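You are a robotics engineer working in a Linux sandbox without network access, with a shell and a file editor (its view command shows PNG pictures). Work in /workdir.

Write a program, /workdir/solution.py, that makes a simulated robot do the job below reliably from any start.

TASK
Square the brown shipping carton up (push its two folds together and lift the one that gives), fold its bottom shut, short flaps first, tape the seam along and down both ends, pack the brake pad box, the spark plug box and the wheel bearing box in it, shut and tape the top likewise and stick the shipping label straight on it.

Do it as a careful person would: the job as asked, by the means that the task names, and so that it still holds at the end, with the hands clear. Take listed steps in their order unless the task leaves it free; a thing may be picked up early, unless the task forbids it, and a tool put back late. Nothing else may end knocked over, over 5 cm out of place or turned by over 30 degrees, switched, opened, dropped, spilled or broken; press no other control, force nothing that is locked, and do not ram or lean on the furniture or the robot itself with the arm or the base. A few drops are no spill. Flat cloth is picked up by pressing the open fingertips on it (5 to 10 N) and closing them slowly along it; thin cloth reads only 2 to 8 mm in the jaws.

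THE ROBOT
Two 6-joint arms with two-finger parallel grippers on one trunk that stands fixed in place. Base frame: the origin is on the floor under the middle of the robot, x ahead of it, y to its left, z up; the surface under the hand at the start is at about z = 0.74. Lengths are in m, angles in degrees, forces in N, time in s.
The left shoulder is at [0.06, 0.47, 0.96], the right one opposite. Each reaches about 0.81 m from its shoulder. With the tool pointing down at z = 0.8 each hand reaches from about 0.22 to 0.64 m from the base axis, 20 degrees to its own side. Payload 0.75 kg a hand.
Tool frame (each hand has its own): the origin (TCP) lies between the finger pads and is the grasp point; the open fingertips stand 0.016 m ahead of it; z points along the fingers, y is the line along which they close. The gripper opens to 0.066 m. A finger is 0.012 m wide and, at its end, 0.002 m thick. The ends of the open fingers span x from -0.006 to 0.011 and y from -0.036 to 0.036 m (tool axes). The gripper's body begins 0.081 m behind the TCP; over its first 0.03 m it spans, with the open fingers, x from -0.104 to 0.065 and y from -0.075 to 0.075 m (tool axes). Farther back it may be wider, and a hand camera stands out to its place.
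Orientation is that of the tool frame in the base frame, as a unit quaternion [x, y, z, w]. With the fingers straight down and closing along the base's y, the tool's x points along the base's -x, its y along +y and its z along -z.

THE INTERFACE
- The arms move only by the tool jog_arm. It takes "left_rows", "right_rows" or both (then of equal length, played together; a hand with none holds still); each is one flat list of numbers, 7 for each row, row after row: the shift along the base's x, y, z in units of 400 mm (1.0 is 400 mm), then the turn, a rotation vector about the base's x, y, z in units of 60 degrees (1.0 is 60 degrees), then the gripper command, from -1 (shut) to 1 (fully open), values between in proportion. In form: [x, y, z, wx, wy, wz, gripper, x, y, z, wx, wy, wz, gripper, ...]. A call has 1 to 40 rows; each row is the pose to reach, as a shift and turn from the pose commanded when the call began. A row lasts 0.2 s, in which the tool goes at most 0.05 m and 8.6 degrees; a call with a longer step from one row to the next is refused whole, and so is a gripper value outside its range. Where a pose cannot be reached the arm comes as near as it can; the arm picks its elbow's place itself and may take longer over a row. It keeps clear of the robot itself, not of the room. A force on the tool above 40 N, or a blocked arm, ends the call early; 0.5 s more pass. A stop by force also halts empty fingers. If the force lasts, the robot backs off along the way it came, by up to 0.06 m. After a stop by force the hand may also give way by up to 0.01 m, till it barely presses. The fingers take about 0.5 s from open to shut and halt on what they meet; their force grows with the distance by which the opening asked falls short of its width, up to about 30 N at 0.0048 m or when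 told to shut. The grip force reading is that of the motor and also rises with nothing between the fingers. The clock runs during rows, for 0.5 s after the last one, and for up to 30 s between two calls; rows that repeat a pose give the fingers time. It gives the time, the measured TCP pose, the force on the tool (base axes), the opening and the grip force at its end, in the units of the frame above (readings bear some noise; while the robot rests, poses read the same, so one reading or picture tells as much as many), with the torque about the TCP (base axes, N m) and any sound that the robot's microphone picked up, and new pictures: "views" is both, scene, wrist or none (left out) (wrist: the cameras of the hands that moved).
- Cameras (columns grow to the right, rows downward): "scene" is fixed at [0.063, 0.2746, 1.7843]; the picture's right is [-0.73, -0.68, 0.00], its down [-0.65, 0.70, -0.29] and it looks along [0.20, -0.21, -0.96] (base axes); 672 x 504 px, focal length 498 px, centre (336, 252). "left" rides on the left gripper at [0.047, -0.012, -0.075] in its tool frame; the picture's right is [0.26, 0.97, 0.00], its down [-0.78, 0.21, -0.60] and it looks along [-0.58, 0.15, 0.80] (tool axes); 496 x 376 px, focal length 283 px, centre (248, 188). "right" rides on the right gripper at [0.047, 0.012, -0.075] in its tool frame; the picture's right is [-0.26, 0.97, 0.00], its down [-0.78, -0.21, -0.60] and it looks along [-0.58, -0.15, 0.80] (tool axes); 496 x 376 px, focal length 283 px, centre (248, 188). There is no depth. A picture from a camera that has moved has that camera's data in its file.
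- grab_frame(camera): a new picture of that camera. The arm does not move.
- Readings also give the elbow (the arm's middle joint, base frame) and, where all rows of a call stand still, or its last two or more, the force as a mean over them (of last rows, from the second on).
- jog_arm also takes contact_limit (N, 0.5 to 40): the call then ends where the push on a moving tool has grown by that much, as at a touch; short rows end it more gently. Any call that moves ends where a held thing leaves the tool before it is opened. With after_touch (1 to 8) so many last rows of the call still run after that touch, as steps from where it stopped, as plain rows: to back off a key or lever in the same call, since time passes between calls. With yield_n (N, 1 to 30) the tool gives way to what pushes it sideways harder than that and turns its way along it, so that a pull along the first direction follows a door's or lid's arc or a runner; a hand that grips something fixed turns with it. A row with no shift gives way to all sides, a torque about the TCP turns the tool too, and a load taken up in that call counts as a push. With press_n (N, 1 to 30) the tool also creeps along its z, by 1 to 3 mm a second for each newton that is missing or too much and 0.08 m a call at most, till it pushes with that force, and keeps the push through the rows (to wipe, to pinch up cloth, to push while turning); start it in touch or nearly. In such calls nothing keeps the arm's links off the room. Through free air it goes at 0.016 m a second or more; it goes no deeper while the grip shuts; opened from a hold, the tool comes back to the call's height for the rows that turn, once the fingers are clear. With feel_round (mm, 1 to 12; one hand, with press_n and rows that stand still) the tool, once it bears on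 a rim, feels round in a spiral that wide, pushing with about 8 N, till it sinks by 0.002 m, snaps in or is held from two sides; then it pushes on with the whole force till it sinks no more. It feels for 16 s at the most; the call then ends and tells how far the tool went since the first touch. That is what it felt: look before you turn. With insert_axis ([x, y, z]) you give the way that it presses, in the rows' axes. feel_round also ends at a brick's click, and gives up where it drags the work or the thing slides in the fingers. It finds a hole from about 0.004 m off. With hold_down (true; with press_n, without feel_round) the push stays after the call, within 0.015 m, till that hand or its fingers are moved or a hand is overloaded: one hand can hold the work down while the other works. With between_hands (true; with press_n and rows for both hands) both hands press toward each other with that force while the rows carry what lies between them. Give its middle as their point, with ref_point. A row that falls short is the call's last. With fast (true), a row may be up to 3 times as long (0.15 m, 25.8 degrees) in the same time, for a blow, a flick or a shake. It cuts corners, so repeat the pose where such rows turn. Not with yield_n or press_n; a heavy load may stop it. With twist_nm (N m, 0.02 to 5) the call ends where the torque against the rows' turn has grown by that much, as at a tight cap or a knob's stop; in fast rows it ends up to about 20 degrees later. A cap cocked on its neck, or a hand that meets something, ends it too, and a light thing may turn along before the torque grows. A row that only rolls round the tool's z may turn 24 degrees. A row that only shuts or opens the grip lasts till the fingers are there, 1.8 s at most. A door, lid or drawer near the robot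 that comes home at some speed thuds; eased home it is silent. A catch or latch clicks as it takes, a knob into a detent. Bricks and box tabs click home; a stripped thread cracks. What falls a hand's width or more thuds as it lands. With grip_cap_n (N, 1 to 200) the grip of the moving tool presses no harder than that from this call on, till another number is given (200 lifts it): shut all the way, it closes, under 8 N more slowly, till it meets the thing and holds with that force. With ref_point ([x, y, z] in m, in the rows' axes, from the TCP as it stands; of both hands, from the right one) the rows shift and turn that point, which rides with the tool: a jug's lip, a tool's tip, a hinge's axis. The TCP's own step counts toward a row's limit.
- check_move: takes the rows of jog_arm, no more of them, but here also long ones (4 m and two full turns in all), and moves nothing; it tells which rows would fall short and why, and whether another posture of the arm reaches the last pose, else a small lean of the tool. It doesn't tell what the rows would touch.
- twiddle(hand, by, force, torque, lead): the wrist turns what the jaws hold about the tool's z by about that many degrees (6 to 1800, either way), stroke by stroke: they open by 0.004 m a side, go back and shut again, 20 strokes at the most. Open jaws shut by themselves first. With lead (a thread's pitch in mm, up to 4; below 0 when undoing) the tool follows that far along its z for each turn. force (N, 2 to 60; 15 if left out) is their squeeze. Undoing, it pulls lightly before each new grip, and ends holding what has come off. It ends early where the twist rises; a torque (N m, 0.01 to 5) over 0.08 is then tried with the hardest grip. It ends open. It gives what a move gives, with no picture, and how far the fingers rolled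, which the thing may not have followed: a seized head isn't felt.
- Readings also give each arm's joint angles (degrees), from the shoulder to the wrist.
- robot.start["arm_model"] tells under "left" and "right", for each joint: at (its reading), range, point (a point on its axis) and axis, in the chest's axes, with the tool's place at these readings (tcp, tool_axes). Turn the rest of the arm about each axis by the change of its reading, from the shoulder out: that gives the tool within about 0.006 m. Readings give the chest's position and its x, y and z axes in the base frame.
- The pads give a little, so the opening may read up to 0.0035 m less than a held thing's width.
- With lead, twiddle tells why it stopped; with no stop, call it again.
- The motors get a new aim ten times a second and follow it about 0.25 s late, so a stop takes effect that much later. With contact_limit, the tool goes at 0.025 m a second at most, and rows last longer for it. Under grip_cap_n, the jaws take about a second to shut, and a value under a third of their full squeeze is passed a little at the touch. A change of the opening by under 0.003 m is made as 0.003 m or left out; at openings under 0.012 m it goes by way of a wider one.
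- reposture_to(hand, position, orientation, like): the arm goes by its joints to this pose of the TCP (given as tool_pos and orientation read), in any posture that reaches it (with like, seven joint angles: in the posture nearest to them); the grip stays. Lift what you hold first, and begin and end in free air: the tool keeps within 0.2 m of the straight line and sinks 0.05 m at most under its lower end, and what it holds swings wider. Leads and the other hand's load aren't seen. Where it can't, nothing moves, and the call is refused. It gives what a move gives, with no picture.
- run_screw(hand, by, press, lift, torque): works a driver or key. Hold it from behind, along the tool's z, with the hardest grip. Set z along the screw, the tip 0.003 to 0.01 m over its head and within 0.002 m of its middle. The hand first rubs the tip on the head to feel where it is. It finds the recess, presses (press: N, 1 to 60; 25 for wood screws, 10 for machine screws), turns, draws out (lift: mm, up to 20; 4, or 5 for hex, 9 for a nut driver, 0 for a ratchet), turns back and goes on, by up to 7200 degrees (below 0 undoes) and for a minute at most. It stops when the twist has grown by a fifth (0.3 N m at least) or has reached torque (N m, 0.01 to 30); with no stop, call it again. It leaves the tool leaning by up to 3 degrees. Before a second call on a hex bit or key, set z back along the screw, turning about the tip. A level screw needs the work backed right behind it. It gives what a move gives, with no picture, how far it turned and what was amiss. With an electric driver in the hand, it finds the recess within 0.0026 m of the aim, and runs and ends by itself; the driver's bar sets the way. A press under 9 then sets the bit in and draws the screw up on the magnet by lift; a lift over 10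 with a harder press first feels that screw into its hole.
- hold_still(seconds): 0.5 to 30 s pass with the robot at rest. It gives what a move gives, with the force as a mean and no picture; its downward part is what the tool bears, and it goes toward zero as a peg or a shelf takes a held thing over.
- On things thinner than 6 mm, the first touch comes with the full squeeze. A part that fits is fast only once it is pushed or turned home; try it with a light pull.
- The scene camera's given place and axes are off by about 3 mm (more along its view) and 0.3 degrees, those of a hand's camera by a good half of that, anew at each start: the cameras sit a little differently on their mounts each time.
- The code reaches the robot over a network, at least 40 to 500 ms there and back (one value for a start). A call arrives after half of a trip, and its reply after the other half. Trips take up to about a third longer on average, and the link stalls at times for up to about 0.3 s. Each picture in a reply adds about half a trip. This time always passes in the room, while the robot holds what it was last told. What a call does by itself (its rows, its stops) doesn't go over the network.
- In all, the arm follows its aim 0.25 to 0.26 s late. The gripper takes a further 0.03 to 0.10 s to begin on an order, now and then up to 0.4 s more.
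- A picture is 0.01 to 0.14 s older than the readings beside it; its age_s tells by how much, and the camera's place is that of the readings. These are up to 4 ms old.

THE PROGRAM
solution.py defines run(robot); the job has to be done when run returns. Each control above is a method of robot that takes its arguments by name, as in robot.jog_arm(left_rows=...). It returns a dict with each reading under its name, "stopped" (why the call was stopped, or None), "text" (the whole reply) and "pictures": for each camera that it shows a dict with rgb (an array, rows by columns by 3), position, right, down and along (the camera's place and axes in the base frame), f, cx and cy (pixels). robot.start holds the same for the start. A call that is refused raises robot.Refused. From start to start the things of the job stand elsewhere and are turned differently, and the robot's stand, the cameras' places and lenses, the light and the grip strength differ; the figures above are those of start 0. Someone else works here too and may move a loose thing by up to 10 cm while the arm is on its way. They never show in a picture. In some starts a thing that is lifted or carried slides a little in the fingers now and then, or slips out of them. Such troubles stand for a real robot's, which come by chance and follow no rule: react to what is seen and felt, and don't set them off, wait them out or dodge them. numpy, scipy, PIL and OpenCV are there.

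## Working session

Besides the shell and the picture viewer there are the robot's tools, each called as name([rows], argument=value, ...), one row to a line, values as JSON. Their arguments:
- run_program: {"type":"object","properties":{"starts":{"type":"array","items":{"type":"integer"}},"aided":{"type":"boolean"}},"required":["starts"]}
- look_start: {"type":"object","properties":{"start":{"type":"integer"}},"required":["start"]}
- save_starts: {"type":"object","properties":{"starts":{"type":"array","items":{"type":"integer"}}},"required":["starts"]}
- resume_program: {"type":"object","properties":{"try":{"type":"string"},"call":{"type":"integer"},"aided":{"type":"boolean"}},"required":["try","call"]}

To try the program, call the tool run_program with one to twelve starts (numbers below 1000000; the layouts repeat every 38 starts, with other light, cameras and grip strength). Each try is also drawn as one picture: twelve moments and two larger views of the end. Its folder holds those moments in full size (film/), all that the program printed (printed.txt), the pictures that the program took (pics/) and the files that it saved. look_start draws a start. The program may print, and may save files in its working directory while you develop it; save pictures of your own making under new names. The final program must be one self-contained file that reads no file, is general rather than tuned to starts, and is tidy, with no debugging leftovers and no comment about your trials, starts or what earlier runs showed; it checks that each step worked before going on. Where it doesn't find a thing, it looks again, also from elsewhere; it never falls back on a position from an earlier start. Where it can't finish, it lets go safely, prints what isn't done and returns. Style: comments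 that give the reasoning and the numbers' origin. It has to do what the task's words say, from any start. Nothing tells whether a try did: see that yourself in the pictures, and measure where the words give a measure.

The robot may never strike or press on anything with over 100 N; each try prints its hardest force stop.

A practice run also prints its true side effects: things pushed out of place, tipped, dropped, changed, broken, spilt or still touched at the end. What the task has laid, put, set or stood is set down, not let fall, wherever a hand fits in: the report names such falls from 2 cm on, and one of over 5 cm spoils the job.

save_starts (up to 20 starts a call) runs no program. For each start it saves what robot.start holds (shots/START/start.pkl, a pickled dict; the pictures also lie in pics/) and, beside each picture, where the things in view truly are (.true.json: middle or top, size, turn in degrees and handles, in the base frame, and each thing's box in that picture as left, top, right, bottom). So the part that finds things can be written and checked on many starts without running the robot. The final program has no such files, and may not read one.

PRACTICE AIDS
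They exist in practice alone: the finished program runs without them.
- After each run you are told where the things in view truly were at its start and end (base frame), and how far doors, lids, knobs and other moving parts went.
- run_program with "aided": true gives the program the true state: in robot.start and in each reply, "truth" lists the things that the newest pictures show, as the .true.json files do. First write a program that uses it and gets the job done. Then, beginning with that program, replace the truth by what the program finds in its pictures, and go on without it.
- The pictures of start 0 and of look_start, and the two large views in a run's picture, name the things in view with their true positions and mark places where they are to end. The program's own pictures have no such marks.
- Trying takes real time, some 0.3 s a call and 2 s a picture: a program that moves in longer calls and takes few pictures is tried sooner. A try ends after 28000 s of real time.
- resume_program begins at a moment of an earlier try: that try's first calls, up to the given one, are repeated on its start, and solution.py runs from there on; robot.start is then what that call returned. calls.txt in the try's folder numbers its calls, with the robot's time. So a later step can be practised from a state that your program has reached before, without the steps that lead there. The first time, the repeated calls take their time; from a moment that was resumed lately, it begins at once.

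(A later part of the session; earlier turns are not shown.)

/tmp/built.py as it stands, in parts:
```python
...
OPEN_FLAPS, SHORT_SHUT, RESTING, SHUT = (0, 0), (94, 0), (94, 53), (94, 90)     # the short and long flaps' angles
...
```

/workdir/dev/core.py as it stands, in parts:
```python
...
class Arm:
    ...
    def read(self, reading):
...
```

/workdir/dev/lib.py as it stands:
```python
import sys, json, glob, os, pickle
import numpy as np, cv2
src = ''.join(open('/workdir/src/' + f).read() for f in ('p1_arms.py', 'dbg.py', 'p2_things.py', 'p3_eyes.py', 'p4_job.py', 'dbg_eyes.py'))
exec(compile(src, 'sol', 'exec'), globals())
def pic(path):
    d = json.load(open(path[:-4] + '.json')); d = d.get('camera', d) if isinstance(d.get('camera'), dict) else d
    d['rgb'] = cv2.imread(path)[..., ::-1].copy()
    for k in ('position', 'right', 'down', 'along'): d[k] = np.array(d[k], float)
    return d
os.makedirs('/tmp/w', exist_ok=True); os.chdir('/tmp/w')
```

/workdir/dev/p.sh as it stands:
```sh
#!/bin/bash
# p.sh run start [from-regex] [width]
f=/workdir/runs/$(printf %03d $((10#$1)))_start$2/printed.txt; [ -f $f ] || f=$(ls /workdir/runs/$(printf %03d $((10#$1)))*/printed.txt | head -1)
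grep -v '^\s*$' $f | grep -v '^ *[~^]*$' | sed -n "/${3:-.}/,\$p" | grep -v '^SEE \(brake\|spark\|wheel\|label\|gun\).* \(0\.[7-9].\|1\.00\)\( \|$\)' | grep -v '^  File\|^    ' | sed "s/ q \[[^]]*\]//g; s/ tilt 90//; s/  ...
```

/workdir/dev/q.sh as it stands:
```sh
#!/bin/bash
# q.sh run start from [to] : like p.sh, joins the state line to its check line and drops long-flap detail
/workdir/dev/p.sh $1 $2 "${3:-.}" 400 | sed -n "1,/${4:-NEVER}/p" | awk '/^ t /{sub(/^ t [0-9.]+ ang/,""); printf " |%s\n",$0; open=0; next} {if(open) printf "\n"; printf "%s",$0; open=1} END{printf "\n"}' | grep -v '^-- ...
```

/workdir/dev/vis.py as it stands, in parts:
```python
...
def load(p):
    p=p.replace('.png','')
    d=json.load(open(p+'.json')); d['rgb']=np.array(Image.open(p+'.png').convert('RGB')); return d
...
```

```bash
cd /workdir
for s in 0 1 4; do echo "# $s"; W=200 dev/q.sh 100 $s | grep -E '^-- (sight|back|100 8|-85 8|-136 -(6|22|38) 63 (3|5|4))' | sed -E 's/\| rol [^|]*\|//; s/ F [^|]*\|//; s/ o [-0-9 ]+$//; s/TRUE//; s/box [-0-9]+ [-0-9]+//; s/^-- //; s/ +/ /g' | awk '{k=$1" "$2; if(k!=p || $1=="back" || $1=="sight") print; p=k}' | paste -sd'|' | fold -w 4000; done
```

```text
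# 0
back l [0 0 -1] 84.6 [.324, .045, .742] -90 tilt 1 |sight 120 11 43 psi -1 hv -17 t97 w21.8|sight 126 5 35 psi 0 hv -9 t94 w21.8|100 8 9 -1 9 101 4 9 psi 9 hv -4 t92 w21.8 r|-85 8 9 -2 9 -96 12 9 psi 8 hv 9 t91 w21.8 r|back -152 12 8 psi 61 hv 21 t88 w21.8|back -152 14 15 psi 61 hv 19 t89 w21.8|-136 -6 63 3 -134 14 -12 psi 60 hv 19 t89 w21.8|-136 -22 63 5 -134 8 -37 psi 57 hv 20 t89 w22.4|-136 -38 63 5 -135 8 -47 psi 57 hv 21 t89 w22.4 r|sight 120 11 41 psi -0 hv -16 t97 w21.8 s|sight 124 -1 38 psi -1 hv -10 t92 w21.8 s|100 8 9 -1 9 101 -5 10 psi 8 hv -19 t94 w21.8 r|-85 8 9 -2 9 -96 0 10 psi 7 hv -7 t92 w21.8 r|back -152 -11 8 psi 60 hv 7 t88 w21.8|back -152 16 15 psi 61 hv 2 t91 w21.8|-136 -6 63 3 -135 7 -12 psi 60 hv 1 t90 w21.8|-136 -22 63 5 -134 6 -22 psi 59 hv 2 t90 w22.1 r|-136 -38 63 5 -135 5 -40 psi 59 hv 2 t90 w22.1
# 1
back l [0 0 -1] 85.2 [.362, -.01, .744] -83 tilt 2 {frontT 2} |sight 121 30 33 psi -1 hv -1 t98 w21.8|sight 101 -7 36 psi -1 hv -18 t93 w21.8|100 8 9 -1 9 91 -2 10 psi 8 hv -20 t94 w21.8 r|-85 8 9 -2 9 -95 -7 9 psi 7 hv -3 t90 w21.8 r|back -159 -14 17 psi 62 hv 6 t88 w21.8|back -159 15 14 psi 62 hv 1 t92 w21.8|-136 -6 63 3 -135 6 -19 psi 61 hv 3 t91 w21.8|-136 -22 63 4 -134 2 -50 psi 55 hv 2 t93 w24.1|-136 -38 63 4 -134 5 -58 psi 55 hv 2 t94 w24.1
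# 4
back l [0 0 -1] 84.1 [.403, -.054, .743] -90 tilt 1 |sight 118 -23 44 psi -2 hv -5 t85 w21.7|sight 113 6 37 psi -3 hv -9 t93 w21.7|100 8 9 -1 9 87 9 11 psi 7 hv -18 t96 w21.7 r|-85 8 9 -2 9 -97 13 10 psi 7 hv -1 t93 w21.7 r|back -148 1 16 psi 62 hv 11 t89 w21.7|back -149 9 16 psi 61 hv 9 t90 w21.7|-136 -6 63 3 -135 8 -16 psi 60 hv 9 t90 w22 r|-136 -22 63 5 -134 6 -26 psi 59 hv 10 t90 w22 r|-136 -38 63 5 -135 7 -42 psi 59 hv 11 t90 w22 r|sight 131 -37 37 psi 1 hv -13 t83 w21.7 s|sight 115 8 35 psi 0 hv 6 t90 w21.7 s|100 8 9 -1 9 89 15 12 psi 9 hv -15 t96 w21.7 r|-85 8 9 -2 9 -93 8 11 psi 10 hv -5 t93 w21.7 r|back -150 3 37 psi 64 hv 11 t90 w21.7|back -151 7 16 psi 64 hv 11 t91 w21.7|-136 -6 63 3 -136 4 -15 psi 62 hv 12 t91 w22 r|-136 -22 63 5 -137 -19 -37 psi 58 hv 20 t91 w22.4|-136 -38 63 5 -139 -28 -52 psi 57 hv 23 t92 w22.8|sight 127 -17 33 psi -0 hv -15 t89 w21.7|sight 130 -46 43 psi 0 hv -0 t78 w21.7
```

```bash
cd /workdir && cat > /tmp/t1.py <<'EOF'
exec(open('/workdir/dev/lib.py').read())
ims = []
for st in (0, 1, 4):
    for d in pickle.load(open(f'/workdir/runs/100_start{st}/data.pkl', 'rb')):
        if 'picture' in d: ims.append((st, d))
print([(s, d['ahead']) for s, d in ims])
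sel = [ims[i][1] for i in (3, 7, 11, 15, 19, 20)]
cv2.imwrite('/tmp/m.png', np.vstack([np.hstack([np.asarray(d['picture']['rgb'])[..., ::-1] for d in sel[k:k + 3]]) for k in (0, 3)]))
EOF
python /tmp/t1.py; grep "^seam" runs/100_start4/printed.txt | tail -6
```

```text
[(0, 1), (0, 1), (0, -1), (0, -1), (0, 1), (0, 1), (0, -1), (0, -1), (1, 1), (1, 1), (1, -1), (1, -1), (4, 1), (4, 1), (4, -1), (4, -1), (4, 1), (4, 1), (4, -1), (4, -1), (4, 1), (4, 1)]
seam [-4.  4. -5.] [1.8 0.1 2.3] [0.11 0.02 0.09] 2.1
seam [-4.  4. -5.] [1.8 0.1 2.3] [0.1  0.02 0.09] 2.1
seam [ -9. -30.  -5.] [ 4.  -4.2 -1.5] [0.17 0.05] 4.7
seam [  4. -12.  -5.] [ 4.4 -3.6  0.3] [0.17 0.05 0.  ] 3.3
seam [ -9. -30.  -5.] [ 3.6 -4.2 -1.6] [0.18 0.06] 4.7
seam [  6. -14.  -5.] [ 4.  -3.4  1.1] [0.18 0.01 0.  ] 3.6
```

View /tmp/m.png

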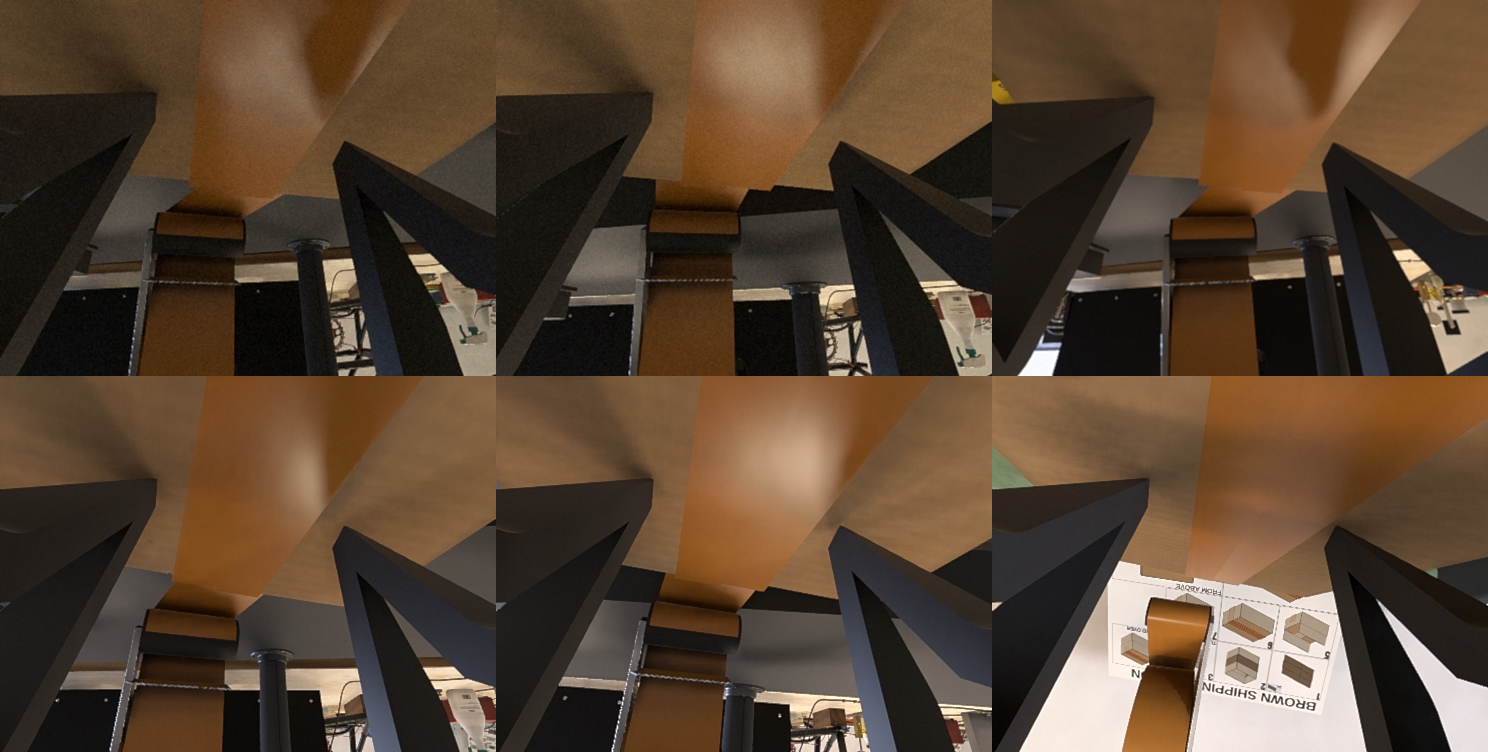

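```bash
cd /workdir && for s in 0 4; do W=200 dev/q.sh 100 $s 'tape the bottom' 'turn the carton' | grep -E '^-- -1(36|66) -[56]|^laid|returned' | sed -E 's/ o [-0-9 ]+$//; s/TRUE//; s/^-- //; s/ +/ /g' | cut -c1-100; done; python -c "
from PIL import Image
im=Image.open('runs/100_start0/film.png'); print(im.size); im.crop((0,400,1280,1000)).save('/tmp/m.png')"
```

```text
-136 -6 63 3 | rol -131 30 -5 | F -14 12 -3 | -134 14 -12 psi 60 hv 19 t89 w21.8
-136 -6 63 4 | rol -130 29 2 | F 4 -10 -6 | -135 11 -7 psi 59 hv 20 t89 w21.8
-136 -6 63 5 | rol -128 31 1 | F -6 3 -4 | -133 10 -11 psi 59 hv 21 t89 w22.1 r
-136 -54 63 5 | rol -124 29 -44 | F -6 2 -1 | -134 10 -60 psi 56 hv 20 t90 w22.4
-136 -62 63 5 | rol -124 30 -51 | F -6 1 -1 | -133 11 -66 psi 57 hv 21 t90 w22.4
-136 -62 54 5 | rol -118 29 -58 | F -12 12 -5 | -134 11 -75 psi 47 hv 22 t89 w22.9
-136 -62 46 5 | rol -117 32 -53 | F -10 10 -2 | -133 12 -66 psi 41 hv 22 t89 w22.9
-136 -62 38 5 | rol -120 32 -49 | F -10 9 0 | -139 14 -61 psi 32 hv 20 t90 w22.9
-136 -62 30 5 | rol -123 35 -47 | F -10 9 1 | -146 10 -55 psi 24 hv 21 t89 w22.6
-166 -62 35 | rol -156 29 -51 | F 5 -10 -6 | -175 9 -61 psi 28 hv 18 t89 w22.6
laid .043399999999999994
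returned l [0 0 0] F [-2 -2 -3] r [0 0 0] F [-3 2 -3] | None [.322, -.077, .876] -23 
-136 -6 63 3 | rol -144 18 -13 | F -11 7 -4 | -135 8 -16 psi 60 hv 9 t90 w22 r
-136 -6 63 4 | rol -143 18 -6 | F 1 -6 -4 | -134 7 -10 psi 60 hv 10 t90 w22
-136 -6 63 5 | rol -143 19 -7 | F -9 4 -4 | -134 9 -11 psi 60 hv 10 t90 w22
-136 -54 63 5 | rol -141 18 -54 | F -6 0 -1 | -134 9 -59 psi 59 hv 13 t90 w22
-136 -62 63 5 | rol -140 19 -62 | F -5 1 -2 | -134 8 -66 psi 59 hv 12 t90 w22
-136 -62 54 5 | rol -137 18 -67 | F -11 8 -6 | -133 6 -72 psi 50 hv 14 t90 w22
-136 -62 46 5 | rol -135 17 -65 | F -9 7 -6 | -133 7 -70 psi 42 hv 13 t90 w22.4
-136 -62 38 5 | rol -139 21 -60 | F -10 6 -3 | -139 7 -63 psi 35 hv 13 t90 w22.4
-136 -62 30 5 | rol -144 22 -57 | F -10 6 -1 | -147 8 -59 psi 26 hv 11 t90 w22.4
-166 -62 35 | rol -169 17 -63 | F 4 -7 -4 | -170 2 -65 psi 30 hv 11 t90 w22.4
laid .040699999999999986
returned l [0 0 0] F [-2 -2 -2] r [0 0 0] F [-2 1 -3] | None None None tilt None [(red t, [.438, -.4
(1280, 1000)
```

View /tmp/m.png

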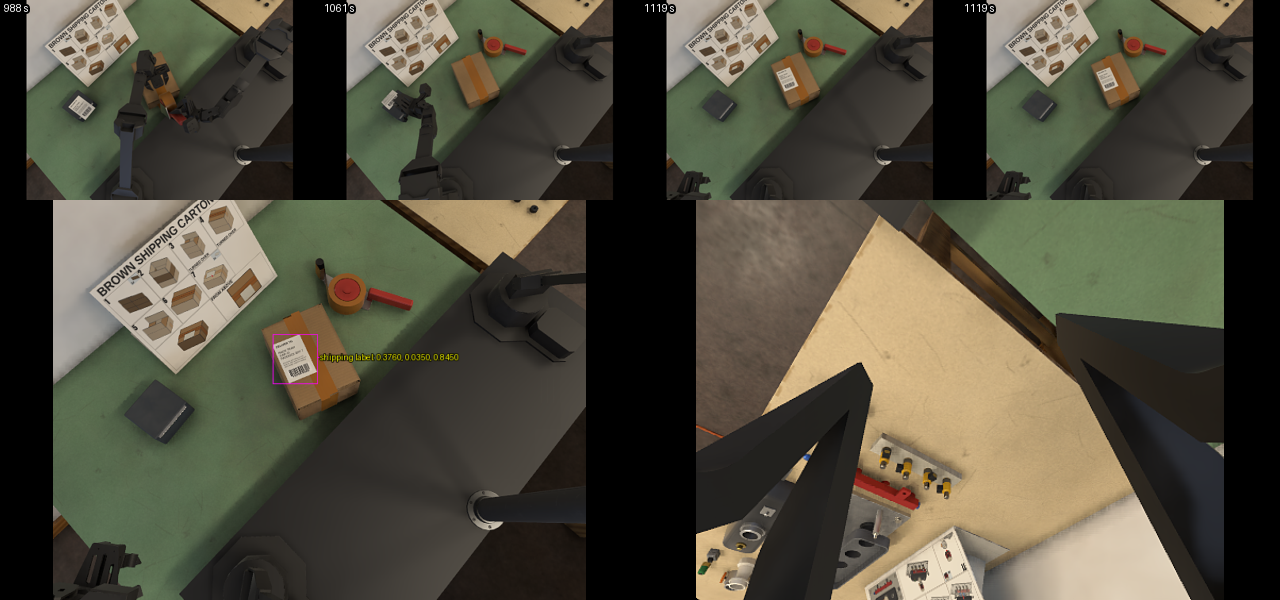

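```bash
cd /workdir && sed -n '/does not reach down/,$p' runs/100_start4/printed.txt | grep -v '^seam\|^bared\|^SEE carton\|^  t \|^ *$' | sed -E "s/right hand out of reach, approached as far as the arm can//; s/the arm can't take that pose from this posture/POSTURE/; s/l lag.* r lag/r lag/" | cut -c1-170; grep -h "^REMARK" runs/100_start[014]/printed.txt | grep -v "this posture" | cut -c1-230 | head -8; grep -B3 -A2 "does not get" runs/100_start4/printed.txt | cut -c1-220
```

```text
Trying to tape the top: the tape does not reach down the near end.
-- trouble   r lag [0 0 0] F [-1  1 -8] at [0.224 0.035 0.935] q [ 83   3  93 -35  35  17]
SEE gun (0.4443,-0.4481,10.8) 0.96 err 2 -3 2 
REMARK 1200.7 [': row 11 (row 11: joint 6 at its end (1 is at the shoulder); short by 0.004 m and 5.0 degrees)']
REMARK 1201.7 [": row 1 (row 1: POSTURE; short by 0.005 m and 5.0 degrees)"]
close [-10.  21.  -4.] [5.3 0.6 1.1] 0.73
-- sight | rol 125 0 39 | F 8 9 -2 | TRUE 127 -17 33 psi -0 hv -15 t89 box 2 1 w21.7  o 0 0 0
Trying to tape the top: the seam is not where it should be.
-- trouble   r lag [0 0 0] F [ 6  7 -1] at [ 0.469 -0.058  0.953] q [ 45  11  74  13  46 -45]
SEE gun (0.4453,-0.4464,14.2) 0.97 err 2 -2 1 
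REMARK 1314.7 [": row 10 (row 10: POSTURE; short by 0.004 m and 4.0 degrees)"]
REMARK 1315.9 [": row 1 (row 1: POSTURE; short by 0.01 m and 8.0 degrees)"]
close [-12.  20.   1.] [4.2 2.  1.5] 0.69
REMARK 1336.3 [": row 8 (row 8: POSTURE; short by 0.005 m and 1.0 degrees)"]
-- sight | rol 125 0 39 | F 8 8 -2 | TRUE 130 -46 43 psi 0 hv -0 t78 box 1 2 w21.7  o 0 0 0
Trying to tape the top: the seam is not where it should be.
-- trouble   r lag [0 0 0] F [ 7  6 -1] at [ 0.466 -0.061  0.952] q [ 44  10  76  14  45 -46]
SEE gun (0.4377,-0.4446,10.9) 0.96 err 2 -3 2 
REMARK 1430.5 [': row 11 (row 11: joint 6 at its end (1 is at the shoulder); short by 0.006 m and 5.0 degrees)']
close [-10.  22.  -4.] [5.5 0.4 1.2] 0.76
REMARK 1444.4 ['stopped in row 1 (right hand): the force on the tool passed its limit at 40 N (the readings are from after the stop); the commanded pose is now the measur
Trying to tape the top: stopped in row 1 (right hand): the force on the tool passed its limit at 40 N (the readings are from after the stop); the commanded pose is now th
-- trouble   r lag [0 0 0] F [-1 -1  1] at [ 0.397 -0.453  0.748] q [  -2   20  148  -23  -21 -170]
CLIP 5 r [-133  -12  -59] [ -89   -9 -103]
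REMARK 1455.8 [': row 16 (row 16: joint 4 at its end (1 is at the shoulder); short by 0.002 m and 4.0 degrees)', 'heard: thud']
Not done: tape the top; stick the label on.
REMARK 607.6 ['right hand out of reach, approached as far as the arm can: row 3 (row 3: joint 6 at its end (1 is at the shoulder); short by 0.008 m and 4.0 degrees)']
REMARK 920.5 ['stopped in row 9 (left hand): the force on the tool passed its limit at 44 N (the readings are from after the stop); the commanded pose is now the measured one']
REMARK 935.1 ['heard: thud']
REMARK 949.7 ['stopped in row 7 (left hand): the force on the tool passed its limit at 40 N (the readings are from after the stop); the commanded pose is now the measured one']
REMARK 981.2 ['stopped in row 7 (left hand): the force on the tool passed its limit at 40 N (the readings are from after the stop); the commanded pose is now the measured one']
REMARK 1012.4 ['stopped in row 7 (left hand): the force on the tool passed its limit at 40 N (the readings are from after the stop); the commanded pose is now the measured one']
REMARK 1200.7 ['right hand out of reach, approached as far as the arm can: row 11 (row 11: joint 6 at its end (1 is at the shoulder); short by 0.004 m and 5.0 degrees)']
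REMARK 1430.5 ['right hand out of reach, approached as far as the arm can: row 11 (row 11: joint 6 at its end (1 is at the shoulder); short by 0.006 m and 5.0 degrees)']
===== fold the bottom's short flaps 171.7
SEE carton (0.3567,-0.0084,-19.0) 0.59  corner 77.8 true None {}
bared 0
Trying to fold the bottom's short flaps: a hand does not get to its place.
-- trouble   l lag [0 0 0] F [  4 -11   3] at [0.188 0.05  1.008] q [ -72   30   55   -2  112 -145]  r lag [0 0 0] F [10  9  2] at [ 0.526 -0.065  0.994] q [ 43  43  37  -5  80 -27]
  t 192.4 ang 78.2 [0.311, -0.078, 0.876] yaw -19.0 tilt 90 {} [('brake', [0.39, 0.344, 0.755], -141.0, 0), ('spark', [0.311, 0.182, 0.752], -171.0, 0), ('wheel', [0.273, -0.39, 0.752], -84.0, 0), ('shipp', [0.493, 0.255
```

```bash
cd /workdir; ls; ls src dev; wc -l src/*.py
```

```text
__pycache__
dev
pics
runs
shots
solution.py
src
start0
dev:
core.py
dbg.py
dbg_geo.py
e1.py
e10.py
e11.py
e12.py
e13.py
e13_plough.py
e14.py
e15.py
e16.py
e17.py
e18.py
e19.py
e2.py
e20.py
e21.py
e22.py
e23.py
e24.py
e25.py
e26.py
e27.py
e3.py
e4.py
e5.py
e6.py
e7.py
e8.py
e9.py
face.py
gun.py
k1.py
k2.py
kin.py
last.sh
layouts.py
lib.py
lib0.py
lst.sh
mk.sh
mock.py
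mockall.sh
mont.py
p.sh
p4_old.py
p4_tip.py
probe.pkl
q.sh
reach.py
s.py
src_098
tail.py
tapelib.py
vis.py

src:
dbg.py
dbg_eyes.py
mk.sh
p1_arms.py
p2_things.py
p3_eyes.py
p4_job.py
    38 src/dbg.py
    49 src/dbg_eyes.py
   390 src/p1_arms.py
   105 src/p2_things.py
   377 src/p3_eyes.py
   873 src/p4_job.py
  1832 total
```

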